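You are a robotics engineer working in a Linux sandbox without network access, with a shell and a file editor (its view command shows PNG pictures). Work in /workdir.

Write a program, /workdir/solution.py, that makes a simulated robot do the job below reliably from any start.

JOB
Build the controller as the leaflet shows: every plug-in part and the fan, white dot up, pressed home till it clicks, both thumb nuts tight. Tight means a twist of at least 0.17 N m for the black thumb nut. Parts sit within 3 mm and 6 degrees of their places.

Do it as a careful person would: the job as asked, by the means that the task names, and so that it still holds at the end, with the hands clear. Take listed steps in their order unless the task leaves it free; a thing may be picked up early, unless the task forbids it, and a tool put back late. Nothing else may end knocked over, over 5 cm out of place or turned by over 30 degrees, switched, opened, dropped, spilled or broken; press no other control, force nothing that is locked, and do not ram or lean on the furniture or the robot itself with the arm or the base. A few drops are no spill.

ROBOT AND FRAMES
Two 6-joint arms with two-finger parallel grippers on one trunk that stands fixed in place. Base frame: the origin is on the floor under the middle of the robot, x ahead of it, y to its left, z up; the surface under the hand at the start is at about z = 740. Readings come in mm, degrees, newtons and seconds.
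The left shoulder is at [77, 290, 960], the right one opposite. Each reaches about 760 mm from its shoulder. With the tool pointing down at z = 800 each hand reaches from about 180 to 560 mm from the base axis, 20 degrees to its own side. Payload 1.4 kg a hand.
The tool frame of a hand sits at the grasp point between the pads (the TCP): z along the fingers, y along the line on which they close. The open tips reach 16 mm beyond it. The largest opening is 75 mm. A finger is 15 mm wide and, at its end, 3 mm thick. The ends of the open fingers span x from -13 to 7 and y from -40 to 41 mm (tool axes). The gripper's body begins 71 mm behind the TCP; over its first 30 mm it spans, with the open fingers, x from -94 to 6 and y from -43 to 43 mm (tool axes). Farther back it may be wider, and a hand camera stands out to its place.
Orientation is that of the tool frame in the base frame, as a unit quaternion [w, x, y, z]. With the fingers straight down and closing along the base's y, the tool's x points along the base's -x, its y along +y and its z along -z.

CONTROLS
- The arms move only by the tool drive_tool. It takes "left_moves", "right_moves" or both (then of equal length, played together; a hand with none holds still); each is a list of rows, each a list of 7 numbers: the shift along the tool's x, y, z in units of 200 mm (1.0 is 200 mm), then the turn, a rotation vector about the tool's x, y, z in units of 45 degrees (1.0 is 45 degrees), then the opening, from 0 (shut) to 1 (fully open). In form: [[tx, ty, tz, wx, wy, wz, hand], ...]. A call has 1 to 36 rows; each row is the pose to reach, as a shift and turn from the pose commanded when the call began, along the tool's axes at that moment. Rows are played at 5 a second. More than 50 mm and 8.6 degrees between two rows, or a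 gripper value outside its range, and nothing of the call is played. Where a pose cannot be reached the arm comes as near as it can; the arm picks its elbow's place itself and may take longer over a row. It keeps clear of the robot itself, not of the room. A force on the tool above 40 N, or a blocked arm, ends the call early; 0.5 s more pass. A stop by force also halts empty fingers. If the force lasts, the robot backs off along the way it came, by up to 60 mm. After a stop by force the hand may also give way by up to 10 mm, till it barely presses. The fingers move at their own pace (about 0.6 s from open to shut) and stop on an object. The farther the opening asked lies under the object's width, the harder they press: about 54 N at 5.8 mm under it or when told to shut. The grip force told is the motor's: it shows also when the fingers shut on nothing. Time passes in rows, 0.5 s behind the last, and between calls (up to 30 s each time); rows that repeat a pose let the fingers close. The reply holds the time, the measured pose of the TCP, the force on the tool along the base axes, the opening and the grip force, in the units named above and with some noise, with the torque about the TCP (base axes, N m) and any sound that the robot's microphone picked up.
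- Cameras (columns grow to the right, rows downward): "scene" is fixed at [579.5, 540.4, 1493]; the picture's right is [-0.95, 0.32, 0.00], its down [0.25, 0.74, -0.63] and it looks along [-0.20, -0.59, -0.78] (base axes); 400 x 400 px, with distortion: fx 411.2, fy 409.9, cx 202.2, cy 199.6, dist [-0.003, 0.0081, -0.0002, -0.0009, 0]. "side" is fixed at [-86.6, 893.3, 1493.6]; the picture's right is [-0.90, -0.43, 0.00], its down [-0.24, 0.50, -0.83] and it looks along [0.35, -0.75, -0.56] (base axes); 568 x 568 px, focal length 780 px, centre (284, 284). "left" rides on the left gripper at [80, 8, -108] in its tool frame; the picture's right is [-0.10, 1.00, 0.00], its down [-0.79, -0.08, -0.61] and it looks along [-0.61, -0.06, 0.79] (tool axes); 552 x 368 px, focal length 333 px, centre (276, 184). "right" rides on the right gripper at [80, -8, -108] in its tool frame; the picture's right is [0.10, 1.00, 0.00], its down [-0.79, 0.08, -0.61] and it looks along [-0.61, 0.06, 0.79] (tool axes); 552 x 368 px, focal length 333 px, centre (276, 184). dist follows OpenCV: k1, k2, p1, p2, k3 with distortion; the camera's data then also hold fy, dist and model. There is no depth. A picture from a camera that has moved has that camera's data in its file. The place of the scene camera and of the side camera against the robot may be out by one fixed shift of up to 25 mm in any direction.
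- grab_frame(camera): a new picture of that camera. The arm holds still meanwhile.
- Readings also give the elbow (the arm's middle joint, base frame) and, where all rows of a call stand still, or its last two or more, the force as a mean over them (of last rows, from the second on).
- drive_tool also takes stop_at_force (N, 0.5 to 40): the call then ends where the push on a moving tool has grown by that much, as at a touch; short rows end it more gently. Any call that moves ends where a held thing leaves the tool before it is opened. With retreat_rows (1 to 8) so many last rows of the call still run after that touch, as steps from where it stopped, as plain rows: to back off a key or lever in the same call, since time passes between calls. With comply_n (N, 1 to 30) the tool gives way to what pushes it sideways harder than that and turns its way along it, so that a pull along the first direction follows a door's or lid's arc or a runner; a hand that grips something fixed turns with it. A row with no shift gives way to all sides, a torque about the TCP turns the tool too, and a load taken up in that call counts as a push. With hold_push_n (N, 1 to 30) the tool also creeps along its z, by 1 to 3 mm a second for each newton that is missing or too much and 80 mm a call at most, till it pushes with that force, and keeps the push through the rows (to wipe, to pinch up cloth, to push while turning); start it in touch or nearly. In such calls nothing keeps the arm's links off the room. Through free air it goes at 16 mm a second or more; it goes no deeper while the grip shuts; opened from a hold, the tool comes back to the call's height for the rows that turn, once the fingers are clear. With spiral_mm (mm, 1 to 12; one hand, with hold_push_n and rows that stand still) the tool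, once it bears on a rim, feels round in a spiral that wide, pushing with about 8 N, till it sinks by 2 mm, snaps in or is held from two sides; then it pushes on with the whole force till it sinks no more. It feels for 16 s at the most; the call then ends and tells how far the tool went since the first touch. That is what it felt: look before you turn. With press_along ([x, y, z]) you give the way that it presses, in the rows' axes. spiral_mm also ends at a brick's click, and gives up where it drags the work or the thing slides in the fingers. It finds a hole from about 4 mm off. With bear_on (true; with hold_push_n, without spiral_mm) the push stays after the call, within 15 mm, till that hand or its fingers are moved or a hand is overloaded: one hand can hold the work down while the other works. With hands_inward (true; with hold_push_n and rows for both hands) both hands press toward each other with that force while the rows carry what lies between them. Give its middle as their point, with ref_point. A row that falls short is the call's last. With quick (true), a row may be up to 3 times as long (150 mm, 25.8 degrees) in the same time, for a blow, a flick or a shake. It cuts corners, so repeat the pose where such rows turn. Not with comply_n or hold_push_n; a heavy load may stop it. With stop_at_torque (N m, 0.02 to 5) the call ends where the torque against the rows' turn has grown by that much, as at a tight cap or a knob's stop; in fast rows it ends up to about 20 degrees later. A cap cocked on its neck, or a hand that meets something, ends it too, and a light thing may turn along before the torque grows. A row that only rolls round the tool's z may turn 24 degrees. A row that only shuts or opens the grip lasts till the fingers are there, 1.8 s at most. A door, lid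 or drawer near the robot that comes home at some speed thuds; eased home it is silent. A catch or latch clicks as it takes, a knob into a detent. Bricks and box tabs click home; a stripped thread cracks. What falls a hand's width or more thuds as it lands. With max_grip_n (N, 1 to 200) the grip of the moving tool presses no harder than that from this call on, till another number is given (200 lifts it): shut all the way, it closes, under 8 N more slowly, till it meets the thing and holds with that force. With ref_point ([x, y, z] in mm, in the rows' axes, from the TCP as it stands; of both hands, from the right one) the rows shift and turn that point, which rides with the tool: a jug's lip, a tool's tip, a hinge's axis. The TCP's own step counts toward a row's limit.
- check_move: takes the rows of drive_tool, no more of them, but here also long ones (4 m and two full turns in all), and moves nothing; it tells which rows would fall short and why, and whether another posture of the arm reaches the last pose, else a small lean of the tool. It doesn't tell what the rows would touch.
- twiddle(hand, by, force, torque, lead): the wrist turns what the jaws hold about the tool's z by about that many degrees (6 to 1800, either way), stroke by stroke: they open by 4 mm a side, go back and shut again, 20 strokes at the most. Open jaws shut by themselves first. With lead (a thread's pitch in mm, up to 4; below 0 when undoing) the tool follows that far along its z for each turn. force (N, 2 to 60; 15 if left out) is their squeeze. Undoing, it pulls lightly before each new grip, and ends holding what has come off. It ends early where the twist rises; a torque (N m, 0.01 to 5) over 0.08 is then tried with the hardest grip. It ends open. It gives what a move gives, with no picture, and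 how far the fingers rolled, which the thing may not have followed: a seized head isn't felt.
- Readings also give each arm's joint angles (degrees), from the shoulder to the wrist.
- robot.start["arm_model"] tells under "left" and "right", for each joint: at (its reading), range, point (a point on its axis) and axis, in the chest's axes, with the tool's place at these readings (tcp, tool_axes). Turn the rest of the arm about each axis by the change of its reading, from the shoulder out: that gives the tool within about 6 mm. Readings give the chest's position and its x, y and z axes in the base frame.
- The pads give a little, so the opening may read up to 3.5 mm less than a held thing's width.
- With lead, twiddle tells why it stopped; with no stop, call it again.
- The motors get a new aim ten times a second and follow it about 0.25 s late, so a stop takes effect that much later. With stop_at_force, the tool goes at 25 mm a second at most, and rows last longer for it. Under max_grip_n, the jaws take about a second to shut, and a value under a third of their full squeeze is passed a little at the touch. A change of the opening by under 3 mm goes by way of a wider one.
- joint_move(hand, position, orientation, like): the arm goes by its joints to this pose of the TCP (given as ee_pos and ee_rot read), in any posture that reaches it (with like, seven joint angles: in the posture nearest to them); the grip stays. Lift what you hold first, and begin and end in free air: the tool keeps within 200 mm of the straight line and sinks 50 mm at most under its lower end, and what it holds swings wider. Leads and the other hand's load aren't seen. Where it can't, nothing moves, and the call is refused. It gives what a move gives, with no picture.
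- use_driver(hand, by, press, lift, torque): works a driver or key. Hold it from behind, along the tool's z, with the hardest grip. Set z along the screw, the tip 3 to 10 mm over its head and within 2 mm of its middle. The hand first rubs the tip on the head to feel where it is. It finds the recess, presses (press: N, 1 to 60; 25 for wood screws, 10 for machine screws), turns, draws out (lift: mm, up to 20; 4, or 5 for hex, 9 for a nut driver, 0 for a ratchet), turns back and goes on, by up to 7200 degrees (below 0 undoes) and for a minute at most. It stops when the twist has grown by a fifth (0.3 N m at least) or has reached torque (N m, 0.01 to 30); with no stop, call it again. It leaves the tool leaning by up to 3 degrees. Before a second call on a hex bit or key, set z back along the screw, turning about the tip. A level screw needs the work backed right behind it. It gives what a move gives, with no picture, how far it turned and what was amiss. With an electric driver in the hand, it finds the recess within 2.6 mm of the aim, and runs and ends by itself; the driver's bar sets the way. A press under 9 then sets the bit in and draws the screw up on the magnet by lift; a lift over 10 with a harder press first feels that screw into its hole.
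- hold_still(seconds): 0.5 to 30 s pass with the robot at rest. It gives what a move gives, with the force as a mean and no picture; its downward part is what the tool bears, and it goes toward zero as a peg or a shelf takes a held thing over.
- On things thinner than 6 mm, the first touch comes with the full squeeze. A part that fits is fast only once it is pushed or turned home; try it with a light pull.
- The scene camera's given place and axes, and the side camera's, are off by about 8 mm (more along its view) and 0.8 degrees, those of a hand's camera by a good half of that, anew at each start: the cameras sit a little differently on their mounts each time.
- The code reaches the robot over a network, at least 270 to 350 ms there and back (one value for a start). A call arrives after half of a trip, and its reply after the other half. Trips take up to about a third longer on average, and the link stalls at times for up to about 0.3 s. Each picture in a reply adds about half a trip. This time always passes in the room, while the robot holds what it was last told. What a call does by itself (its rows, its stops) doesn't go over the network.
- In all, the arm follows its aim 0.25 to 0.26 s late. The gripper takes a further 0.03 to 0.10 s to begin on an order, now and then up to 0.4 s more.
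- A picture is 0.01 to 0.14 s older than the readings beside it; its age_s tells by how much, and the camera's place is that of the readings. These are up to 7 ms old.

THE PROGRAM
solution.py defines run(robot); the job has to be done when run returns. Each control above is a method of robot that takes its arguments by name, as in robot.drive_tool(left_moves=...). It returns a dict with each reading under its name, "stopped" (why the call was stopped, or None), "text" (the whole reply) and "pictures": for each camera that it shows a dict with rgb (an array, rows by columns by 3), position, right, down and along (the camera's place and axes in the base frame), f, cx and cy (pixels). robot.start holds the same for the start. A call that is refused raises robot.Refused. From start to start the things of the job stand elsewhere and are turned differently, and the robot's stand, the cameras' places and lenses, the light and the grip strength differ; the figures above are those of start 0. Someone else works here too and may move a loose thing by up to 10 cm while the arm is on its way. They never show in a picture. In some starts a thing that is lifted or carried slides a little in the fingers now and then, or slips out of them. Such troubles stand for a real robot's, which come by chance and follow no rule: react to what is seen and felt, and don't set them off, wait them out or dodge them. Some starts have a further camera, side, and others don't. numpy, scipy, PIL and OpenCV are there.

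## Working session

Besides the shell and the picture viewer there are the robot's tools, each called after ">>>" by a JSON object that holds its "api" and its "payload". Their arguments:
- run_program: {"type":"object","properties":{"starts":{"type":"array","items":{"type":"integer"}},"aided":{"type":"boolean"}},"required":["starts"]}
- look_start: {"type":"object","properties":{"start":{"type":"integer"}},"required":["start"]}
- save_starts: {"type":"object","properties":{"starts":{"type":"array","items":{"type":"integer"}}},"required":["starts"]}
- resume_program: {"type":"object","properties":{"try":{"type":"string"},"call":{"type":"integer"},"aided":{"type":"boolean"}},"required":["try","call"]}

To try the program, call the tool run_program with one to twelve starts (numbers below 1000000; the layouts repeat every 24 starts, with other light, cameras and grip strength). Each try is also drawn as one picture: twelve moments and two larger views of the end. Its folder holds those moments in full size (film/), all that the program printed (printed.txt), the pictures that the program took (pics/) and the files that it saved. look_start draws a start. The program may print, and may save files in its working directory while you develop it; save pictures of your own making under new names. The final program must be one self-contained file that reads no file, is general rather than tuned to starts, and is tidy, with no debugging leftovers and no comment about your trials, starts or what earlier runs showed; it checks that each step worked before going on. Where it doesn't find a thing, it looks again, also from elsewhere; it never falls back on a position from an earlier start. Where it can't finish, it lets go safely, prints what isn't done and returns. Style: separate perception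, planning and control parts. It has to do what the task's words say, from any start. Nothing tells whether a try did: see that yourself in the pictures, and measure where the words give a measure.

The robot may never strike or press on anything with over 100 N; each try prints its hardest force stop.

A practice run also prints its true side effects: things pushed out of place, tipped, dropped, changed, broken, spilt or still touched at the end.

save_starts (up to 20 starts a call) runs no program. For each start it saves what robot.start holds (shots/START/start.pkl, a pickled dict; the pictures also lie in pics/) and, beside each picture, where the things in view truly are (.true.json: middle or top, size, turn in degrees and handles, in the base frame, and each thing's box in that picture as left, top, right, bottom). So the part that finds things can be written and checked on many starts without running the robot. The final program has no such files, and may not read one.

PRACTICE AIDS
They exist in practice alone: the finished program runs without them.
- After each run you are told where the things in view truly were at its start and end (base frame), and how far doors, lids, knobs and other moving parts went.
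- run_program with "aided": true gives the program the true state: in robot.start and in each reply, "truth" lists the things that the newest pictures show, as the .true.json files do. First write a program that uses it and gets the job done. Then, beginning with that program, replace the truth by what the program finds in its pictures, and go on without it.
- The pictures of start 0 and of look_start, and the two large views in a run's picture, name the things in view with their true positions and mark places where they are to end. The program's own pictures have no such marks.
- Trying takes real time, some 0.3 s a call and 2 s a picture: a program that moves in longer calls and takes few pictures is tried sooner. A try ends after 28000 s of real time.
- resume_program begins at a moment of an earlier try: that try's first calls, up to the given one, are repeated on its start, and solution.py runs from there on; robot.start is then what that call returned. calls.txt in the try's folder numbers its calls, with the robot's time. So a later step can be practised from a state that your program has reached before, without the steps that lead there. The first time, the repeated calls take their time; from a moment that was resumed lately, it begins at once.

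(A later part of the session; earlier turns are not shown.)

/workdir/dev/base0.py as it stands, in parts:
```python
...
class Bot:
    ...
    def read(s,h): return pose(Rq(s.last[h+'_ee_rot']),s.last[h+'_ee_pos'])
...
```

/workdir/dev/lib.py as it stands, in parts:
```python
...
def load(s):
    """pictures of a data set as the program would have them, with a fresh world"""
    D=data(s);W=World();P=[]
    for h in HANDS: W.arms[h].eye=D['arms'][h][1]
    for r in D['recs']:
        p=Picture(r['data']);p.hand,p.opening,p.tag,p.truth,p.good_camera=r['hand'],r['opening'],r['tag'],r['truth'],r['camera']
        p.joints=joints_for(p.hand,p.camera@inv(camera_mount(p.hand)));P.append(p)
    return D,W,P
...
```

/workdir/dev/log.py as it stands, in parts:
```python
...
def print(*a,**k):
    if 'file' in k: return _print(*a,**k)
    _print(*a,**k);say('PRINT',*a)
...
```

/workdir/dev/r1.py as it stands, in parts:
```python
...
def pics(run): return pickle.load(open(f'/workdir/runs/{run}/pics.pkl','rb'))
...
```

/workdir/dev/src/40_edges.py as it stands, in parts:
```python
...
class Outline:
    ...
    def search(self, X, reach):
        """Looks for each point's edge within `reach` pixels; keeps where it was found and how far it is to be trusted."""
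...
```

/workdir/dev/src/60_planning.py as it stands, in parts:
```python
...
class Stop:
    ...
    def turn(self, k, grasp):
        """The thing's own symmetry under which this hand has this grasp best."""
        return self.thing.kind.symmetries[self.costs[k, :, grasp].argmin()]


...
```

>>> {"api": "run_program", "payload": {"starts": [108,109,110,111,112,113,114,115,116,117,118,119], "aided": false}}

```text
start 108: the program ran to its end; ended at 1518 s after 712 calls; force stops 0; side effects: none; picture: runs/034_start108/film.png
truly, at the start (base frame, mm): grey controller base middle [411.0, -73.0, 788.0], turned -90.0 degrees; green main board middle [551.0, -105.0, 768.0], turned -90.0 degrees; white spacer middle [413.0, 179.0, 771.0], turned -62.0 degrees; white spacer middle [302.0, 150.0, 762.0], turned -157.0 degrees; grey fan bridge middle [377.0, -309.0, 761.0], turned -90.0 degrees; processor module middle [304.0, 266.0, 749.0], turned -171.0 degrees; purple driver module middle [315.0, -24.0, 750.0], turned -158.0 degrees; purple driver module middle [351.0, 193.0, 759.0], turned 71.0 degrees; purple driver module middle [310.0, 127.0, 748.0], turned 174.0 degrees; yellow relay middle [582.0, 206.0, 760.0], turned 43.0 degrees; red fuse middle [631.0, 197.0, 750.0], turned -107.0 degrees; orange terminal middle [275.0, -140.0, 751.0], turned 29.0 degrees; orange terminal middle [425.0, 145.0, 760.0], turned 12.0 degrees; black thumb nut middle [285.0, -223.0, 747.0], turned -38.0 degrees; black thumb nut middle [440.0, -257.0, 756.0], turned 61.0 degrees; black fan middle [464.0, -314.0, 759.0], turned 123.0 degrees
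truly, at the end (base frame, mm): grey controller base middle [411.0, -73.0, 788.0], turned -90.0 degrees; green main board middle [411.0, -73.0, 776.0], turned -90.0 degrees; white spacer middle [418.0, 20.0, 789.0], turned -62.0 degrees; white spacer middle [417.0, -165.0, 789.0], turned -128.0 degrees; grey fan bridge middle [418.0, -72.0, 816.0], turned -90.0 degrees; processor module middle [445.0, -29.0, 777.0], turned -90.0 degrees; purple driver module middle [379.0, -42.0, 778.0], turned 90.0 degrees; purple driver module middle [379.0, -6.0, 778.0], turned -90.0 degrees; purple driver module middle [379.0, -78.0, 778.0], turned -91.0 degrees; yellow relay middle [447.0, -125.0, 779.0], turned 90.0 degrees; red fuse middle [413.0, -127.0, 778.0], turned -90.0 degrees; orange terminal middle [375.0, -153.0, 779.0], turned 90.0 degrees; orange terminal middle [375.0, -116.0, 779.0], turned 90.0 degrees; black thumb nut middle [418.0, 19.0, 822.0], turned 28.0 degrees; black thumb nut middle [417.0, -165.0, 822.0], turned 132.0 degrees; black fan middle [418.0, -72.0, 825.0], turned 90.0 degrees
Trying again: the fuse did not click home.
The controller is built.

start 109: the program ran to its end; ended at 1305 s after 635 calls; force stops 0; side effects: none; picture: runs/034_start109/film.png
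truly, at the start (base frame, mm): grey controller base middle [361.0, -73.0, 788.0], turned -90.0 degrees; green main board middle [501.0, -105.0, 768.0], turned -90.0 degrees; white spacer middle [270.0, 240.0, 762.0], turned 67.0 degrees; white spacer middle [366.0, 191.0, 771.0], turned 27.0 degrees; grey fan bridge middle [327.0, -309.0, 761.0], turned -90.0 degrees; processor module middle [300.0, 122.0, 758.0], turned -17.0 degrees; purple driver module middle [369.0, 90.0, 759.0], turned 178.0 degrees; purple driver module middle [235.0, 89.0, 750.0], turned -73.0 degrees; purple driver module middle [560.0, 210.0, 759.0], turned -63.0 degrees; yellow relay middle [459.0, 153.0, 760.0], turned 63.0 degrees; red fuse middle [556.0, 168.0, 759.0], turned -58.0 degrees; orange terminal middle [304.0, 260.0, 751.0], turned -66.0 degrees; orange terminal middle [256.0, -44.0, 751.0], turned 84.0 degrees; black thumb nut middle [461.0, -363.0, 756.0], turned 57.0 degrees; black thumb nut middle [416.0, -233.0, 756.0], turned 86.0 degrees; black fan middle [240.0, -213.0, 750.0], turned -148.0 degrees
truly, at the end (base frame, mm): grey controller base middle [361.0, -73.0, 788.0], turned -90.0 degrees; green main board middle [361.0, -73.0, 776.0], turned -90.0 degrees; white spacer middle [367.0, -165.0, 789.0], turned 86.0 degrees; white spacer middle [367.0, 19.0, 789.0], turned -49.0 degrees; grey fan bridge middle [367.0, -73.0, 816.0], turned 90.0 degrees; processor module middle [395.0, -30.0, 777.0], turned -90.0 degrees; purple driver module middle [329.0, -43.0, 778.0], turned 90.0 degrees; purple driver module middle [329.0, -79.0, 778.0], turned -90.0 degrees; purple driver module middle [329.0, -7.0, 778.0], turned -90.0 degrees; yellow relay middle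 [397.0, -126.0, 780.0], turned -90.0 degrees; red fuse middle [363.0, -128.0, 778.0], turned -90.0 degrees; orange terminal middle [325.0, -154.0, 779.0], turned -90.0 degrees; orange terminal middle [325.0, -118.0, 779.0], turned 91.0 degrees; black thumb nut middle [367.0, 19.0, 822.0], turned -118.0 degrees; black thumb nut middle [367.0, -165.0, 822.0], turned 143.0 degrees; black fan middle [367.0, -73.0, 825.0], turned 0.0 degrees
The controller is built.

start 110: the program ran to its end; ended at 1724 s after 867 calls; force stops 0; side effects: none; picture: runs/034_start110/film.png
truly, at the start (base frame, mm): grey controller base middle [411.0, -73.0, 788.0], turned -90.0 degrees; green main board middle [551.0, -105.0, 768.0], turned -90.0 degrees; white spacer middle [341.0, 102.0, 771.0], turned -168.0 degrees; white spacer middle [423.0, 77.0, 771.0], turned 88.0 degrees; grey fan bridge middle [377.0, -309.0, 761.0], turned -90.0 degrees; processor module middle [602.0, 190.0, 758.0], turned -72.0 degrees; purple driver module middle [386.0, 192.0, 759.0], turned 90.0 degrees; purple driver module middle [285.0, -81.0, 750.0], turned -170.0 degrees; purple driver module middle [317.0, 275.0, 750.0], turned -155.0 degrees; yellow relay middle [655.0, 195.0, 751.0], turned 143.0 degrees; red fuse middle [275.0, 221.0, 750.0], turned 10.0 degrees; orange terminal middle [413.0, 114.0, 760.0], turned 85.0 degrees; orange terminal middle [488.0, 139.0, 760.0], turned -93.0 degrees; black thumb nut middle [511.0, -250.0, 756.0], turned 87.0 degrees; black thumb nut middle [461.0, -225.0, 756.0], turned 158.0 degrees; black fan middle [291.0, -256.0, 750.0], turned 84.0 degrees
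truly, at the end (base frame, mm): grey controller base middle [412.0, -73.0, 788.0], turned -90.0 degrees; green main board middle [411.0, -73.0, 776.0], turned -90.0 degrees; white spacer middle [417.0, 19.0, 789.0], turned 79.0 degrees; white spacer middle [418.0, -165.0, 789.0], turned 130.0 degrees; grey fan bridge middle [418.0, -72.0, 816.0], turned -90.0 degrees; processor module middle [445.0, -29.0, 777.0], turned -90.0 degrees; purple driver module middle [379.0, -79.0, 778.0], turned -90.0 degrees; purple driver module middle [379.0, -43.0, 778.0], turned -90.0 degrees; purple driver module middle [379.0, -7.0, 778.0], turned 90.0 degrees; yellow relay middle [447.0, -125.0, 780.0], turned 90.0 degrees; red fuse middle [413.0, -127.0, 778.0], turned -90.0 degrees; orange terminal middle [375.0, -154.0, 779.0], turned 90.0 degrees; orange terminal middle [375.0, -117.0, 779.0], turned -89.0 degrees; black thumb nut middle [418.0, -165.0, 822.0], turned 2.0 degrees; black thumb nut middle [417.0, 19.0, 822.0], turned -43.0 degrees; black fan middle [418.0, -72.0, 825.0], turned -180.0 degrees
Trying again: a thing has slipped out of the fingers.
Trying again: the fingers missed the processor.
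Trying again: a thing has slipped out of the fingers.
The controller is built.

start 111: the program ran to its end; ended at 1477 s after 686 calls; force stops 0; side effects: none; picture: runs/034_start111/film.png
truly, at the start (base frame, mm): grey controller base middle [361.0, -73.0, 788.0], turned -90.0 degrees; green main board middle [501.0, -105.0, 768.0], turned -90.0 degrees; white spacer middle [266.0, -4.0, 762.0], turned 72.0 degrees; white spacer middle [542.0, 210.0, 771.0], turned -151.0 degrees; grey fan bridge middle [327.0, -309.0, 761.0], turned -90.0 degrees; processor module middle [614.0, 230.0, 749.0], turned 82.0 degrees; purple driver module middle [214.0, 91.0, 750.0], turned -138.0 degrees; purple driver module middle [269.0, 69.0, 750.0], turned -4.0 degrees; purple driver module middle [545.0, 163.0, 759.0], turned 25.0 degrees; yellow relay middle [330.0, 153.0, 760.0], turned -180.0 degrees; red fuse middle [364.0, 159.0, 759.0], turned -89.0 degrees; orange terminal middle [309.0, 189.0, 760.0], turned -29.0 degrees; orange terminal middle [331.0, 291.0, 751.0], turned 100.0 degrees; black thumb nut middle [396.0, -292.0, 756.0], turned 77.0 degrees; black thumb nut middle [414.0, -240.0, 756.0], turned 118.0 degrees; black fan middle [249.0, -262.0, 750.0], turned 126.0 degrees
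truly, at the end (base frame, mm): grey controller base middle [361.0, -73.0, 788.0], turned -90.0 degrees; green main board middle [362.0, -73.0, 776.0], turned -90.0 degrees; white spacer middle [367.0, -165.0, 789.0], turned 119.0 degrees; white spacer middle [368.0, 18.0, 789.0], turned 148.0 degrees; grey fan bridge middle [368.0, -73.0, 816.0], turned 90.0 degrees; processor module middle [396.0, -29.0, 777.0], turned -90.0 degrees; purple driver module middle [330.0, -79.0, 778.0], turned 90.0 degrees; purple driver module middle [330.0, -7.0, 778.0], turned -90.0 degrees; purple driver module middle [330.0, -43.0, 778.0], turned -91.0 degrees; yellow relay middle [398.0, -125.0, 779.0], turned -90.0 degrees; red fuse middle [364.0, -127.0, 778.0], turned -90.0 degrees; orange terminal middle [326.0, -117.0, 779.0], turned -91.0 degrees; orange terminal middle [325.0, -153.0, 779.0], turned 90.0 degrees; black thumb nut middle [367.0, -165.0, 822.0], turned 125.0 degrees; black thumb nut middle [367.0, 19.0, 822.0], turned -125.0 degrees; black fan middle [368.0, -73.0, 825.0], turned -90.0 degrees
The controller is built.

start 112: the program ran to its end; ended at 1597 s after 742 calls; force stops 0; side effects: none; picture: runs/034_start112/film.png
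truly, at the start (base frame, mm): grey controller base middle [411.0, -73.0, 788.0], turned -90.0 degrees; green main board middle [551.0, -105.0, 768.0], turned -90.0 degrees; white spacer middle [272.0, 130.0, 762.0], turned -65.0 degrees; white spacer middle [317.0, 68.0, 762.0], turned -105.0 degrees; grey fan bridge middle [377.0, -309.0, 761.0], turned -90.0 degrees; processor module middle [692.0, 187.0, 749.0], turned -44.0 degrees; purple driver module middle [370.0, 205.0, 759.0], turned -173.0 degrees; purple driver module middle [290.0, 186.0, 750.0], turned 88.0 degrees; purple driver module middle [420.0, 174.0, 759.0], turned -163.0 degrees; yellow relay middle [471.0, -205.0, 760.0], turned 95.0 degrees; red fuse middle [421.0, 245.0, 750.0], turned 67.0 degrees; orange terminal middle [336.0, 186.0, 760.0], turned -60.0 degrees; orange terminal middle [265.0, 74.0, 751.0], turned -29.0 degrees; black thumb nut middle [301.0, -127.0, 747.0], turned 149.0 degrees; black thumb nut middle [461.0, -362.0, 756.0], turned -113.0 degrees; black fan middle [291.0, -208.0, 750.0], turned 50.0 degrees
truly, at the end (base frame, mm): grey controller base middle [412.0, -73.0, 788.0], turned -90.0 degrees; green main board middle [411.0, -72.0, 776.0], turned -90.0 degrees; white spacer middle [419.0, 19.0, 789.0], turned -97.0 degrees; white spacer middle [418.0, -165.0, 789.0], turned 14.0 degrees; grey fan bridge middle [418.0, -73.0, 816.0], turned 90.0 degrees; processor module middle [446.0, -29.0, 777.0], turned -90.0 degrees; purple driver module middle [379.0, -42.0, 778.0], turned -90.0 degrees; purple driver module middle [380.0, -78.0, 778.0], turned 90.0 degrees; purple driver module middle [380.0, -6.0, 778.0], turned 90.0 degrees; yellow relay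 middle [447.0, -125.0, 779.0], turned 90.0 degrees; red fuse middle [413.0, -127.0, 778.0], turned -90.0 degrees; orange terminal middle [375.0, -117.0, 779.0], turned -90.0 degrees; orange terminal middle [375.0, -152.0, 779.0], turned -89.0 degrees; black thumb nut middle [418.0, 19.0, 822.0], turned -31.0 degrees; black thumb nut middle [417.0, -165.0, 822.0], turned -90.0 degrees; black fan middle [418.0, -73.0, 825.0], turned 90.0 degrees
Trying again: a thing has slipped out of the fingers.
Trying again: a thing has slipped out of the fingers.
The controller is built.

start 113: the program ran to its end; ended at 1449 s after 685 calls; force stops 0; side effects: none; picture: runs/034_start113/film.png
truly, at the start (base frame, mm): grey controller base middle [411.0, -123.0, 788.0], turned -90.0 degrees; green main board middle [551.0, -155.0, 768.0], turned -90.0 degrees; white spacer middle [341.0, 76.0, 771.0], turned 58.0 degrees; white spacer middle [536.0, 161.0, 771.0], turned -5.0 degrees; grey fan bridge middle [377.0, -359.0, 761.0], turned -90.0 degrees; processor module middle [570.0, 100.0, 758.0], turned -90.0 degrees; purple driver module middle [400.0, 217.0, 750.0], turned -105.0 degrees; purple driver module middle [419.0, 122.0, 759.0], turned -48.0 degrees; purple driver module middle [268.0, -99.0, 750.0], turned -165.0 degrees; yellow relay middle [388.0, 27.0, 760.0], turned -38.0 degrees; red fuse middle [299.0, 70.0, 750.0], turned 140.0 degrees; orange terminal middle [420.0, 80.0, 760.0], turned -120.0 degrees; orange terminal middle [336.0, 144.0, 760.0], turned 60.0 degrees; black thumb nut middle [282.0, -234.0, 747.0], turned -68.0 degrees; black thumb nut middle [485.0, -293.0, 756.0], turned 108.0 degrees; black fan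 middle [459.0, -378.0, 759.0], turned 19.0 degrees
truly, at the end (base frame, mm): grey controller base middle [411.0, -123.0, 788.0], turned -90.0 degrees; green main board middle [411.0, -123.0, 776.0], turned -90.0 degrees; white spacer middle [418.0, -31.0, 789.0], turned 72.0 degrees; white spacer middle [417.0, -216.0, 789.0], turned -4.0 degrees; grey fan bridge middle [418.0, -124.0, 816.0], turned 90.0 degrees; processor module middle [445.0, -80.0, 777.0], turned -90.0 degrees; purple driver module middle [379.0, -130.0, 778.0], turned 90.0 degrees; purple driver module middle [378.0, -58.0, 778.0], turned -90.0 degrees; purple driver module middle [379.0, -94.0, 778.0], turned 90.0 degrees; yellow relay middle [447.0, -176.0, 779.0], turned -90.0 degrees; red fuse middle [413.0, -178.0, 778.0], turned 90.0 degrees; orange terminal middle [375.0, -168.0, 779.0], turned -90.0 degrees; orange terminal middle [375.0, -204.0, 779.0], turned 90.0 degrees; black thumb nut middle [417.0, -31.0, 822.0], turned -28.0 degrees; black thumb nut middle [417.0, -215.0, 822.0], turned 101.0 degrees; black fan middle [418.0, -124.0, 825.0], turned 0.0 degrees
The controller is built.

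start 114: the program ran to its end; ended at 1634 s after 737 calls; force stops 0; side effects: none; picture: runs/034_start114/film.png
truly, at the start (base frame, mm): grey controller base middle [361.0, -73.0, 788.0], turned -90.0 degrees; green main board middle [501.0, -105.0, 768.0], turned -90.0 degrees; white spacer middle [307.0, 201.0, 771.0], turned -179.0 degrees; white spacer middle [297.0, 83.0, 771.0], turned -162.0 degrees; grey fan bridge middle [327.0, -309.0, 761.0], turned -90.0 degrees; processor module middle [628.0, 198.0, 749.0], turned -95.0 degrees; purple driver module middle [355.0, 70.0, 759.0], turned -144.0 degrees; purple driver module middle [317.0, 151.0, 759.0], turned 136.0 degrees; purple driver module middle [598.0, 51.0, 750.0], turned 5.0 degrees; yellow relay middle [556.0, 175.0, 760.0], turned 5.0 degrees; red fuse middle [209.0, -68.0, 750.0], turned 163.0 degrees; orange terminal middle [501.0, 194.0, 755.0], turned 94.0 degrees; orange terminal middle [473.0, 43.0, 760.0], turned -5.0 degrees; black thumb nut middle [397.0, -220.0, 756.0], turned -97.0 degrees; black thumb nut middle [215.0, -211.0, 747.0], turned 34.0 degrees; black fan middle [418.0, -375.0, 759.0], turned 161.0 degrees
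truly, at the end (base frame, mm): grey controller base middle [362.0, -73.0, 788.0], turned -90.0 degrees; green main board middle [361.0, -73.0, 776.0], turned -90.0 degrees; white spacer middle [367.0, -165.0, 789.0], turned -140.0 degrees; white spacer middle [368.0, 19.0, 789.0], turned 153.0 degrees; grey fan bridge middle [368.0, -74.0, 816.0], turned 90.0 degrees; processor module middle [395.0, -29.0, 777.0], turned -90.0 degrees; purple driver module middle [330.0, -43.0, 778.0], turned 90.0 degrees; purple driver module middle [330.0, -7.0, 778.0], turned 90.0 degrees; purple driver module middle [330.0, -79.0, 778.0], turned -90.0 degrees; yellow relay middle [398.0, -126.0, 779.0], turned -90.0 degrees; red fuse middle [364.0, -127.0, 778.0], turned 90.0 degrees; orange terminal middle [326.0, -118.0, 779.0], turned -90.0 degrees; black thumb nut middle [368.0, -165.0, 822.0], turned 1.0 degrees; black thumb nut middle [368.0, 19.0, 822.0], turned 15.0 degrees; black fan middle [368.0, -74.0, 825.0], turned -90.0 degrees; green cloth middle [508.0, 332.0, 759.0], its own corners [[546.0, 390.0, 741.0], [608.0, 354.0, 743.0], [442.0, 309.0, 741.0], [477.0, 402.0, 743.0]], 24% lying open
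Trying again: a thing has slipped out of the fingers.
The controller is built.

start 115: the program ran to its end; ended at 1511 s after 776 calls; force stops 0; side effects: none; picture: runs/034_start115/film.png
truly, at the start (base frame, mm): grey controller base middle [461.0, -23.0, 788.0], turned -90.0 degrees; green main board middle [601.0, -55.0, 768.0], turned -90.0 degrees; white spacer middle [366.0, 25.0, 762.0], turned 82.0 degrees; white spacer middle [459.0, 207.0, 771.0], turned 39.0 degrees; grey fan bridge middle [427.0, -259.0, 761.0], turned -90.0 degrees; processor module middle [670.0, 245.0, 756.0], turned 1.0 degrees; purple driver module middle [323.0, 109.0, 750.0], turned -177.0 degrees; purple driver module middle [320.0, -10.0, 750.0], turned 146.0 degrees; purple driver module middle [458.0, 154.0, 759.0], turned 7.0 degrees; yellow relay middle [367.0, 100.0, 751.0], turned 162.0 degrees; red fuse middle [386.0, 202.0, 759.0], turned 9.0 degrees; orange terminal middle [580.0, 261.0, 760.0], turned 80.0 degrees; orange terminal middle [363.0, 295.0, 751.0], turned 16.0 degrees; black thumb nut middle [323.0, -116.0, 747.0], turned -168.0 degrees; black thumb nut middle [635.0, -310.0, 756.0], turned 158.0 degrees; black fan middle [501.0, -201.0, 759.0], turned 120.0 degrees
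truly, at the end (base frame, mm): grey controller base middle [462.0, -23.0, 788.0], turned -90.0 degrees; green main board middle [462.0, -22.0, 776.0], turned -90.0 degrees; white spacer middle [468.0, -115.0, 789.0], turned -53.0 degrees; grey fan bridge middle [468.0, -23.0, 816.0], turned -90.0 degrees; processor module middle [496.0, 22.0, 777.0], turned -90.0 degrees; purple driver module middle [431.0, 44.0, 778.0], turned 89.0 degrees; purple driver module middle [431.0, 8.0, 778.0], turned 90.0 degrees; purple driver module middle [431.0, -28.0, 778.0], turned -89.0 degrees; yellow relay middle [498.0, -74.0, 779.0], turned 90.0 degrees; red fuse middle [464.0, -77.0, 778.0], turned -90.0 degrees; orange terminal middle [426.0, -67.0, 779.0], turned 90.0 degrees; orange terminal middle [426.0, -103.0, 779.0], turned 90.0 degrees; black thumb nut middle [468.0, -115.0, 822.0], turned -137.0 degrees; black thumb nut middle [468.0, 69.0, 822.0], turned -136.0 degrees; black fan middle [468.0, -23.0, 825.0], turned 90.0 degrees; green cloth middle [608.0, 382.0, 759.0], its own corners [[646.0, 440.0, 741.0], [708.0, 404.0, 743.0], [542.0, 359.0, 741.0], [577.0, 452.0, 743.0]], 23% lying open
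Trying again: a thing has slipped out of the fingers.
The controller is built.

start 116: the program ran to its end; ended at 1451 s after 695 calls; force stops 0; side effects: none; picture: runs/034_start116/film.png
truly, at the start (base frame, mm): grey controller base middle [461.0, -23.0, 788.0], turned -90.0 degrees; green main board middle [601.0, -55.0, 768.0], turned -90.0 degrees; white spacer middle [450.0, 183.0, 771.0], turned 127.0 degrees; white spacer middle [526.0, 173.0, 771.0], turned -176.0 degrees; grey fan bridge middle [427.0, -259.0, 761.0], turned -90.0 degrees; processor module middle [368.0, 175.0, 749.0], turned 96.0 degrees; purple driver module middle [430.0, 284.0, 750.0], turned 48.0 degrees; purple driver module middle [663.0, 234.0, 759.0], turned 149.0 degrees; purple driver module middle [481.0, 131.0, 759.0], turned 62.0 degrees; yellow relay middle [620.0, 125.0, 761.0], turned -90.0 degrees; red fuse middle [360.0, 285.0, 750.0], turned 44.0 degrees; orange terminal middle [437.0, 115.0, 760.0], turned -67.0 degrees; orange terminal middle [533.0, 252.0, 760.0], turned -41.0 degrees; black thumb nut middle [479.0, -176.0, 756.0], turned -4.0 degrees; black thumb nut middle [647.0, -317.0, 756.0], turned -173.0 degrees; black fan middle [513.0, -300.0, 759.0], turned -118.0 degrees
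truly, at the end (base frame, mm): grey controller base middle [462.0, -23.0, 788.0], turned -90.0 degrees; green main board middle [462.0, -23.0, 776.0], turned -90.0 degrees; white spacer middle [468.0, -115.0, 789.0], turned 156.0 degrees; white spacer middle [469.0, 70.0, 789.0], turned 126.0 degrees; grey fan bridge middle [468.0, -22.0, 816.0], turned -90.0 degrees; processor module middle [496.0, 20.0, 777.0], turned -89.0 degrees; purple driver module middle [430.0, 7.0, 778.0], turned 90.0 degrees; purple driver module middle [430.0, -29.0, 778.0], turned 89.0 degrees; purple driver module middle [430.0, 43.0, 778.0], turned -90.0 degrees; yellow relay middle [498.0, -76.0, 779.0], turned -90.0 degrees; orange terminal middle [426.0, -103.0, 779.0], turned -90.0 degrees; orange terminal middle [426.0, -67.0, 779.0], turned -90.0 degrees; black thumb nut middle [468.0, -115.0, 822.0], turned 152.0 degrees; black thumb nut middle [468.0, 69.0, 822.0], turned 92.0 degrees; black fan middle [468.0, -22.0, 825.0], turned -90.0 degrees; green cloth middle [608.0, 382.0, 759.0], its own corners [[646.0, 440.0, 741.0], [708.0, 405.0, 743.0], [542.0, 359.0, 741.0], [577.0, 452.0, 743.0]], 24% lying open
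The controller is built.

start 117: the program ran to its end; ended at 1420 s after 692 calls; force stops 0; side effects: none; picture: runs/034_start117/film.png
truly, at the start (base frame, mm): grey controller base middle [411.0, -123.0, 788.0], turned -90.0 degrees; green main board middle [551.0, -155.0, 768.0], turned -90.0 degrees; white spacer middle [255.0, -91.0, 762.0], turned -51.0 degrees; white spacer middle [267.0, 46.0, 762.0], turned -18.0 degrees; grey fan bridge middle [377.0, -359.0, 761.0], turned -90.0 degrees; processor module middle [670.0, 120.0, 749.0], turned -31.0 degrees; purple driver module middle [392.0, 206.0, 750.0], turned 67.0 degrees; purple driver module middle [303.0, 65.0, 750.0], turned -78.0 degrees; purple driver module middle [573.0, 150.0, 759.0], turned -40.0 degrees; yellow relay middle [373.0, 88.0, 760.0], turned -40.0 degrees; red fuse middle [280.0, -32.0, 750.0], turned 8.0 degrees; orange terminal middle [346.0, 159.0, 760.0], turned 46.0 degrees; orange terminal middle [458.0, 102.0, 759.0], turned 3.0 degrees; black thumb nut middle [439.0, -315.0, 756.0], turned 11.0 degrees; black thumb nut middle [265.0, -266.0, 747.0], turned -65.0 degrees; black fan middle [457.0, -442.0, 759.0], turned 13.0 degrees
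truly, at the end (base frame, mm): grey controller base middle [411.0, -122.0, 788.0], turned -90.0 degrees; green main board middle [411.0, -123.0, 776.0], turned -90.0 degrees; white spacer middle [417.0, -31.0, 789.0], turned 12.0 degrees; grey fan bridge middle [418.0, -122.0, 816.0], turned 90.0 degrees; processor module middle [445.0, -78.0, 777.0], turned -90.0 degrees; purple driver module middle [379.0, -93.0, 778.0], turned 90.0 degrees; purple driver module middle [379.0, -57.0, 778.0], turned -89.0 degrees; purple driver module middle [379.0, -129.0, 778.0], turned 89.0 degrees; yellow relay middle [447.0, -174.0, 779.0], turned -90.0 degrees; red fuse middle [413.0, -177.0, 778.0], turned 90.0 degrees; orange terminal middle [375.0, -166.0, 779.0], turned 90.0 degrees; orange terminal middle [375.0, -203.0, 779.0], turned 91.0 degrees; black thumb nut middle [417.0, -30.0, 822.0], turned 81.0 degrees; black thumb nut middle [417.0, -214.0, 822.0], turned -48.0 degrees; black fan middle [418.0, -122.0, 825.0], turned 90.0 degrees; green cloth middle [557.0, 282.0, 758.0], its own corners [[596.0, 340.0, 741.0], [658.0, 305.0, 743.0], [493.0, 259.0, 741.0], [526.0, 354.0, 743.0]], 24% lying open
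Trying again: a thing has slipped out of the fingers.
The controller is built.

start 118: the program ran to its end; ended at 1222 s after 610 calls; force stops 0; side effects: none; picture: runs/034_start118/film.png
truly, at the start (base frame, mm): grey controller base middle [411.0, -123.0, 788.0], turned -90.0 degrees; green main board middle [551.0, -155.0, 768.0], turned -90.0 degrees; white spacer middle [628.0, 100.0, 762.0], turned -121.0 degrees; white spacer middle [483.0, 55.0, 771.0], turned 9.0 degrees; grey fan bridge middle [377.0, -359.0, 761.0], turned -90.0 degrees; processor module middle [423.0, 116.0, 758.0], turned -88.0 degrees; purple driver module middle [315.0, 79.0, 750.0], turned 174.0 degrees; purple driver module middle [285.0, -18.0, 750.0], turned 83.0 degrees; purple driver module middle [361.0, 97.0, 759.0], turned -118.0 degrees; yellow relay middle [372.0, 25.0, 760.0], turned 90.0 degrees; red fuse middle [533.0, -7.0, 759.0], turned -9.0 degrees; orange terminal middle [324.0, 24.0, 751.0], turned -128.0 degrees; orange terminal middle [297.0, -129.0, 751.0], turned -116.0 degrees; black thumb nut middle [467.0, -296.0, 756.0], turned -133.0 degrees; black thumb nut middle [452.0, -439.0, 756.0], turned 51.0 degrees; black fan middle [311.0, -303.0, 755.0], turned 110.0 degrees
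truly, at the end (base frame, mm): grey controller base middle [411.0, -123.0, 788.0], turned -90.0 degrees; green main board middle [411.0, -123.0, 776.0], turned -90.0 degrees; white spacer middle [417.0, -31.0, 789.0], turned -167.0 degrees; white spacer middle [417.0, -215.0, 789.0], turned -90.0 degrees; grey fan bridge middle [418.0, -123.0, 816.0], turned 90.0 degrees; processor module middle [445.0, -79.0, 777.0], turned -90.0 degrees; purple driver module middle [379.0, -93.0, 778.0], turned -90.0 degrees; purple driver module middle [378.0, -129.0, 778.0], turned 90.0 degrees; purple driver module middle [378.0, -57.0, 778.0], turned -89.0 degrees; yellow relay middle [447.0, -175.0, 779.0], turned 90.0 degrees; red fuse middle [413.0, -177.0, 778.0], turned 90.0 degrees; orange terminal middle [375.0, -167.0, 779.0], turned -89.0 degrees; orange terminal middle [375.0, -203.0, 779.0], turned -90.0 degrees; black thumb nut middle [417.0, -215.0, 822.0], turned 26.0 degrees; black thumb nut middle [417.0, -31.0, 822.0], turned -116.0 degrees; black fan middle [418.0, -123.0, 825.0], turned 0.0 degrees
The controller is built.

start 119: the program ran to its end; ended at 1497 s after 760 calls; force stops 0; side effects: none; picture: runs/034_start119/film.png
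truly, at the start (base frame, mm): grey controller base middle [461.0, -23.0, 788.0], turned -90.0 degrees; green main board middle [601.0, -55.0, 768.0], turned -90.0 degrees; white spacer middle [654.0, 239.0, 771.0], turned -135.0 degrees; white spacer middle [526.0, 147.0, 771.0], turned 166.0 degrees; grey fan bridge middle [427.0, -259.0, 761.0], turned -90.0 degrees; processor module middle [380.0, 171.0, 756.0], turned -2.0 degrees; purple driver module middle [435.0, 260.0, 759.0], turned -17.0 degrees; purple driver module middle [321.0, 142.0, 750.0], turned 107.0 degrees; purple driver module middle [537.0, 228.0, 759.0], turned 96.0 degrees; yellow relay middle [311.0, 255.0, 751.0], turned -116.0 degrees; red fuse middle [421.0, 340.0, 750.0], turned 174.0 degrees; orange terminal middle [450.0, 204.0, 760.0], turned -8.0 degrees; orange terminal middle [365.0, 264.0, 751.0], turned 140.0 degrees; black thumb nut middle [335.0, -148.0, 747.0], turned 114.0 degrees; black thumb nut middle [617.0, -306.0, 756.0], turned 96.0 degrees; black fan middle [525.0, -295.0, 759.0], turned 162.0 degrees
truly, at the end (base frame, mm): grey controller base middle [464.0, -25.0, 788.0], turned -90.0 degrees; green main board middle [464.0, -25.0, 776.0], turned -90.0 degrees; white spacer middle [470.0, 67.0, 789.0], turned 133.0 degrees; white spacer middle [470.0, -117.0, 789.0], turned 161.0 degrees; grey fan bridge middle [470.0, -25.0, 816.0], turned -90.0 degrees; processor module middle [499.0, 19.0, 777.0], turned -90.0 degrees; purple driver module middle [433.0, 5.0, 778.0], turned -90.0 degrees; purple driver module middle [433.0, -30.0, 778.0], turned 89.0 degrees; purple driver module middle [433.0, 42.0, 778.0], turned 90.0 degrees; yellow relay middle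 [500.0, -77.0, 780.0], turned -91.0 degrees; red fuse middle [466.0, -79.0, 778.0], turned 90.0 degrees; orange terminal middle [428.0, -69.0, 779.0], turned -90.0 degrees; orange terminal middle [428.0, -105.0, 779.0], turned 90.0 degrees; black thumb nut middle [470.0, 67.0, 822.0], turned -159.0 degrees; black thumb nut middle [469.0, -117.0, 822.0], turned 171.0 degrees; black fan middle [470.0, -25.0, 825.0], turned -180.0 degrees
The controller is built.
```

View /workdir/runs/034_start114/film.png

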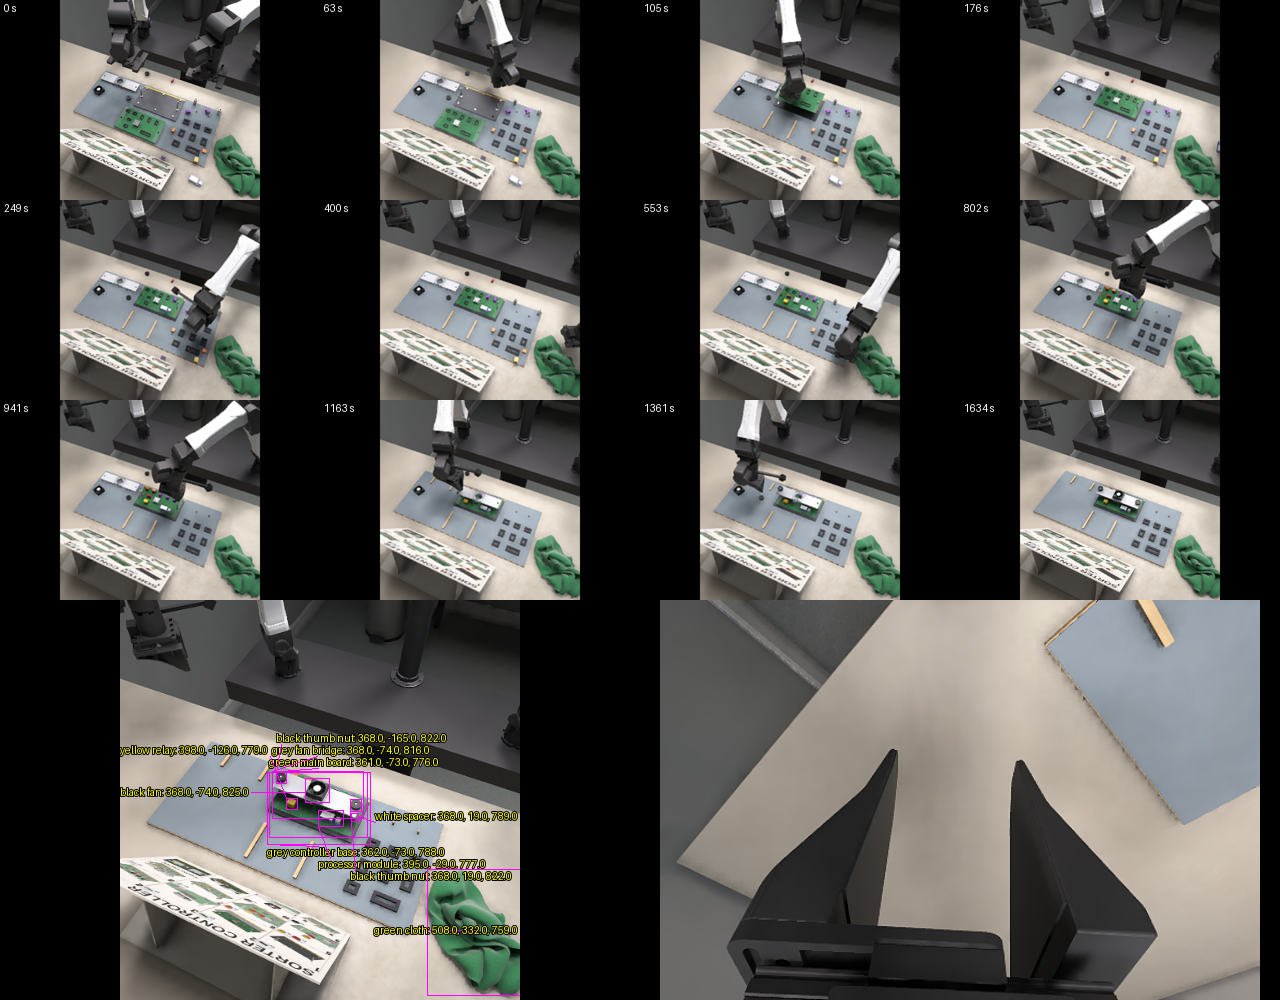

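```bash
cd /workdir/runs; ls 034_start114 034_start114/film; for s in 108 109 110 111 112 113 114 115 116 117 118 119; do echo "--- $s"; grep -E "PRINT|thud|SEARCH|DRAG|END" 034_start$s/log.txt | cut -c1-160; done
```

```text
034_start114:
calls.txt
film
film.png
log.txt
pics
pics.pkl
printed.txt
solution.py
state104.pkl
state126.pkl
state153.pkl
state177.pkl
state196.pkl
state221.pkl
state250.pkl
state281.pkl
state30.pkl
state301.pkl
state327.pkl
state348.pkl
state375.pkl
state406.pkl
state478.pkl
state497.pkl
state522.pkl
state58.pkl
state602.pkl
state624.pkl
state710.pkl
state81.pkl

034_start114/film:
00_0s.png
01_63s.png
02_105s.png
03_176s.png
04_249s.png
05_400s.png
06_553s.png
07_802s.png
08_941s.png
09_1163s.png
10_1361s.png
11_1634s.png
--- 108
PRINT Trying again: the fuse did not click home.
PRINT The controller is built.
END c712 t1518 cpu78
--- 109
PRINT The controller is built.
END c635 t1304 cpu70
--- 110
PRINT Trying again: a thing has slipped out of the fingers.
  SEARCH board
PRINT Trying again: the fingers missed the processor.
   ! c151 F[ 2 -2  0] Tz-0.03 w0.0  8 (left hand): the held thing left the tool heard: thud
PRINT Trying again: a thing has slipped out of the fingers.
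PRINT The controller is built.
END c867 t1724 cpu96
--- 111
PRINT The controller is built.
END c686 t1477 cpu83
--- 112
PRINT Trying again: a thing has slipped out of the fingers.
   ! c231 F[0 0 0] Tz0.0 w0.0  16 (left hand): the held thing left the tool heard: thud
PRINT Trying again: a thing has slipped out of the fingers.
  DRAG fuse left [-38.  14.   0.] lean 10 [25. 46. 90. 37. 85. 68.]
  DRAG fuse left [-38.  14.   0.] lean 10 [26. 46. 91. 37. 85. 68.]
PRINT The controller is built.
END c742 t1597 cpu111
--- 113
PRINT The controller is built.
END c685 t1448 cpu78
--- 114
PRINT Trying again: a thing has slipped out of the fingers.
  SEARCH bridge
PRINT The controller is built.
END c737 t1634 cpu123
--- 115
PRINT Trying again: a thing has slipped out of the fingers.
PRINT The controller is built.
END c776 t1510 cpu105
--- 116
PRINT The controller is built.
END c695 t1450 cpu85
--- 117
   ! c121 F[ 0 -1  0] Tz0.02 w0.0  12 (left hand): the held thing left the tool heard: thud
PRINT Trying again: a thing has slipped out of the fingers.
PRINT The controller is built.
END c692 t1420 cpu109
--- 118
PRINT The controller is built.
END c610 t1222 cpu75
--- 119
PRINT The controller is built.
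END c760 t1497 cpu79
```

```bash
cd /workdir/runs; timeout 120 python3 - <<'EOF'
import pickle,cv2,numpy as np,re
rows=[]
for s in (114,115,116,117):
    P=pickle.load(open(f'034_start{s}/pics.pkl','rb'))
    L=open(f'034_start{s}/log.txt').read().splitlines()
    # last look before the bridge step, and the last look of all
    idx=None
    for l in L:
        m=re.search(r'look#(\d+)',l)
        if m: last=int(m.group(1))
        if l.startswith('== bridge') and idx is None: idx=last
    ims=[]
    for k in (idx,len(P)-1):
        im=cv2.imdecode(P[k]['data']['rgb'],1)[...,::-1].copy();cv2.putText(im,f'{s} #{k}',(5,20),0,.7,(0,255,255),2);ims.append(im)
    rows.append(np.hstack(ims))
cv2.imwrite('/workdir/pics/m.png',np.vstack(rows))
EOF
```

```text
(no output)
```

View /workdir/pics/m.png

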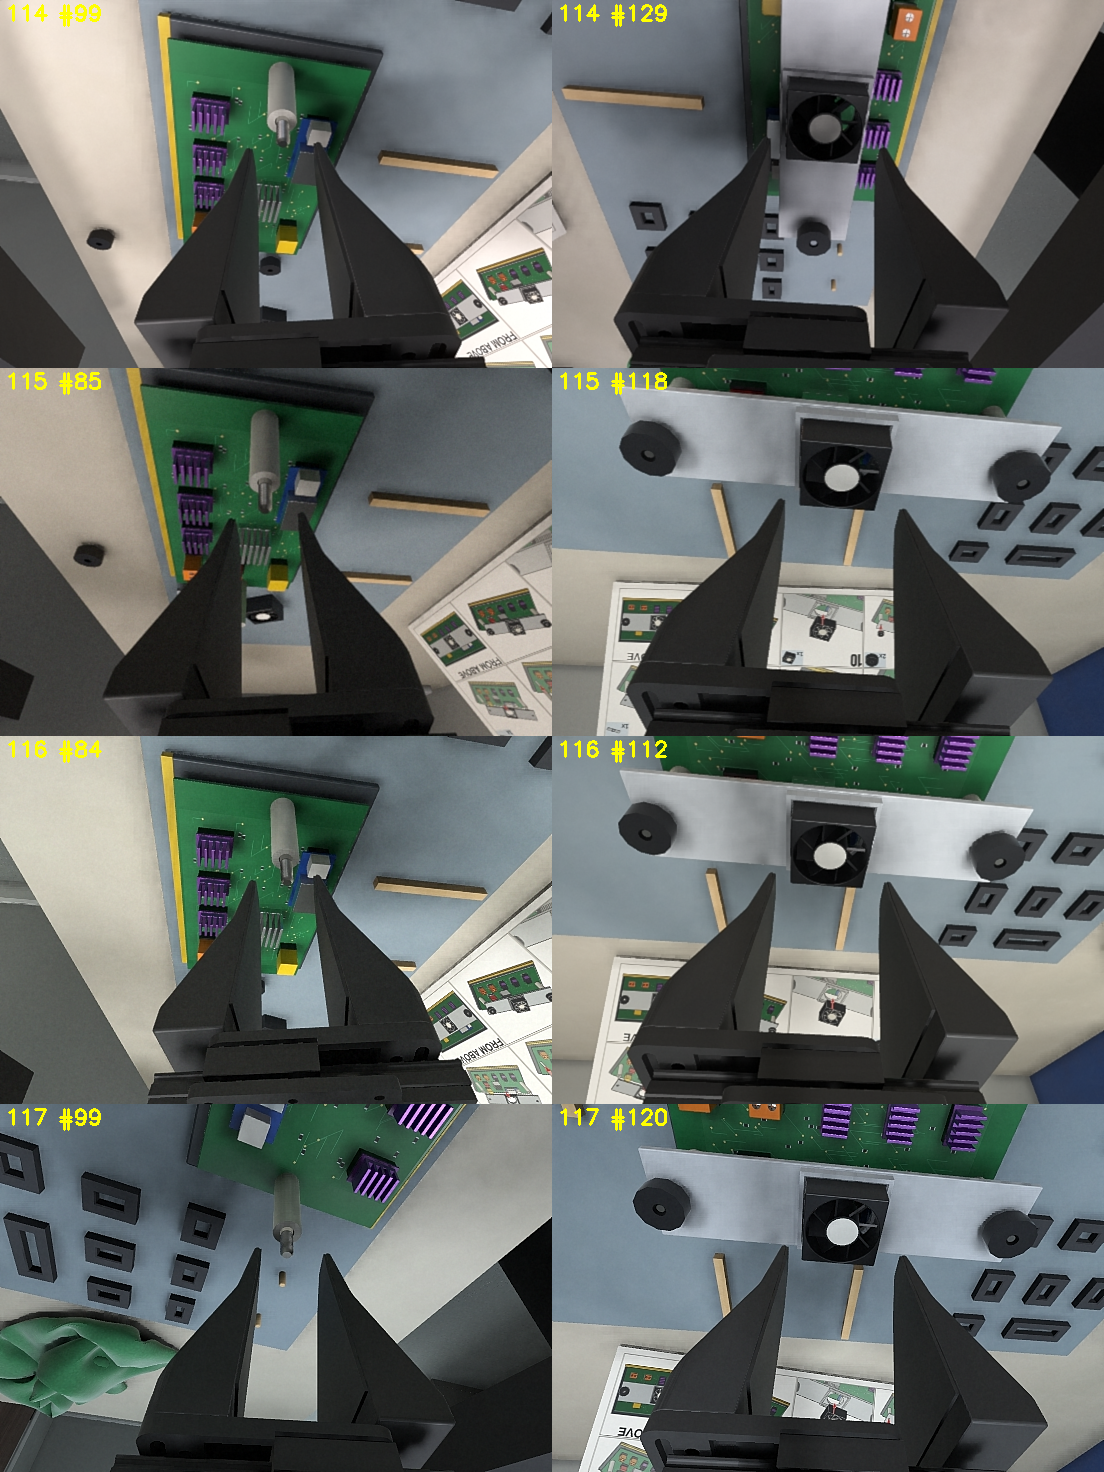

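```bash
cd /workdir/runs; timeout 100 python3 - <<'EOF'
import re
for s in range(108,120):
    L=open(f'034_start{s}/log.txt').read()
    out=[]
    for blk in L.split('== nut')[1:]:
        blk=blk.split('== fan')[0]
        t=[(m.group(1),float(m.group(2))) for m in re.finditer(r'turn(\d+) .*?Tz(-?[\d.]+)',blk)]
        if t: out.append(f"{len(t)} turns, last {[x for _,x in t[-4:]]}")
    print(s,out)
EOF
awk '/== fuse/,/== terminal/' 034_start108/log.txt | cut -c1-220 | head -70
```

```text
108 ['23 turns, last [0.22, 0.26, 0.27, 0.36]', '19 turns, last [0.21, 0.26, 0.32, 0.38]']
109 ['15 turns, last [0.15, 0.17, 0.2, 0.35]', '51 turns, last [0.21, 0.24, 0.28, 0.35]']
110 ['30 turns, last [0.34, -0.13, 0.28, 0.41]', '16 turns, last [0.18, 0.19, 0.24, 0.34]']
111 ['34 turns, last [0.12, 0.16, 0.09, 0.54]', '14 turns, last [0.11, 0.13, 0.11, 0.37]']
112 ['19 turns, last [0.32, 0.19, 0.16, 0.36]', '18 turns, last [0.2, 0.23, 0.28, 0.35]']
113 ['19 turns, last [0.24, 0.32, 0.32, 0.43]', '23 turns, last [0.06, 0.26, 0.33, 0.47]']
114 ['17 turns, last [0.22, 0.26, 0.31, 0.37]', '17 turns, last [0.23, 0.28, 0.28, 0.33]']
115 ['16 turns, last [0.17, 0.24, 0.26, 0.35]', '32 turns, last [0.18, 0.25, 0.25, 0.36]']
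116 ['19 turns, last [0.17, 0.26, 0.02, 0.37]', '19 turns, last [0.16, 0.26, 0.32, 0.34]']
117 ['16 turns, last [0.22, 0.29, 0.32, 0.43]', '18 turns, last [0.26, 0.29, 0.3, 0.38]']
118 ['17 turns, last [0.18, 0.25, 0.21, 0.34]', '18 turns, last [0.29, 0.32, 0.26, 0.4]']
119 ['35 turns, last [0.25, 0.27, 0.29, 0.35]', '20 turns, last [0.22, 0.31, 0.31, 0.36]']
== fuse c214 t410 cpu46
   look#51 c217 l hol84 rel80 
   look#52 c219 l rel86 
   identify fuse [639. 185. 750.] -> [640. 185. 749.] merit 1.81 tilt 4
  enter fuse [639. 185. 750.] m1.81 
  pick c219 left final=True w19.0 at[635. 186. 765.] lean35 q[11. 62. 65. 20. 90. -7.] grasp[ 0.   4.4 25.6] open8 risk1.5
   look#53 c221 l fus74 
   close w17.9
   shut w17.9 off [-3.1  0.1 -2.7] 
   look#54 c230 l *fus72 boa61 bas65 nut87 
   look#55 c232 l *fus71 boa55/22 bas64 nut85 
   look#56 c237 l *fus68 boa54 bas69 nut84 
    push25 c240 [-0.9  3.3  0.8] y-0.6 F[-2  0 10] Tz0.06 w17.9  [0.0, 0.2, -0.6]
   look#57 c247 l *fus79 boa50 bas64/14 nut79 
   look#58 c250 l *fus85 boa59 bas68 nut90 
    push25 c253 [ 3.9 -1.9  1.2] y0.9 F[3 0 7] Tz-0.03 w17.9  [-0.4, -0.6, -0.8]
   look#59 c262 l *fus87 boa55/11 bas69 nut88 
    push25 c265 [-1.7  4.6  0.2] y0.2 F[-4  2 11] Tz0.02 w17.9  [2.9, -0.8, -1.2]
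   look#60 c272 l *fus83 boa60 bas60 nut86 
    push25 c275 [-0.3  1.9  1.4] y0.9 F[ 2 -1  7] Tz-0.07 w17.9  [-0.2, -0.2, -0.5]
   look#61 c283 l *fus75 boa62/12 bas74 nut87 
   look#62 c286 l *fus68 boa60 bas67 nut80 
    push25 c289 [2.  4.7 0. ] y0.0 F[-4  2 11] Tz-0.04 w17.9  [2.2, 0.1, -0.6]
PRINT Trying again: the fuse did not click home.
   look#63 c296 l *fus89 rel88 
    push4 c299 [-323.5  222.1  -29.1] y-16.9 F[-3  0  5] Tz0.0 w17.9  
== fuse c302 t604 cpu50
   look#64 c304 l rel93 hol79 
   look#65 c306 l rel85 
   identify fuse [643. 184. 747.] -> [645. 183. 749.] merit 1.85 tilt 4
  enter fuse [644. 183. 750.] m1.85 
  pick c306 left final=True w19.0 at[636. 186. 766.] lean40 q[11. 59. 74.  9. 89. -8.] grasp[ 0.   8.8 26.1] open8 risk1.6
   look#66 c308 l fus72 
   close w17.8
   shut w17.8 off [ 0.8  0.8 -0. ] 
   look#67 c318 l *fus84 boa57 bas59 nut76 
    push25 c321 [-0.9  3.  -2.2] y0.6 F[-2  1  3] Tz0.03 w17.8  5 (left hand): it sank and bears again, or is held from two sides [-1.2, 0.3, -5.9] heard: snap
   look#68 c325 l boa82 bas53 nut74 fus72 
   left at [-0.3  0.  -0.8 -0.  -0.1 -0.1] True 
== relay c325 t635 cpu52
   look#69 c327 l hol89 ter84 
   look#70 c329 l  
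   identify relay [591. 194. 760.] -> [590. 195. 761.] merit 1.73 tilt 0
  enter relay [591. 195. 760.] m1.73 
  pick c329 left final=True w19.0 at[584. 203. 776.] lean40 q[  6.  51.  85.  14.  68. -37.] grasp[ 0.  10.4 27. ] open8 risk1.4
   look#71 c331 l hol79 rel88 
   close w17.8
   shut w17.8 off [ 0.6 -0.4 -0.8] 
   look#72 c340 l *rel62 boa74 bas70 
   look#73 c344 l *rel54 boa80 bas71 
    push25 c347 [-1.3  2.2 -1.5] y0.9 F[-2  2  2] Tz0.02 w17.8  5 (left hand): it sank and bears again, or is held from two sides [-1.1, -0.1, -5.2] heard: snap
   look#74 c351 l boa81 bas60 rel92 
   left at [-0.4 -0.2 -0.2 -0.   0.2  0.4] True 
== terminal c351 t679 cpu54
```

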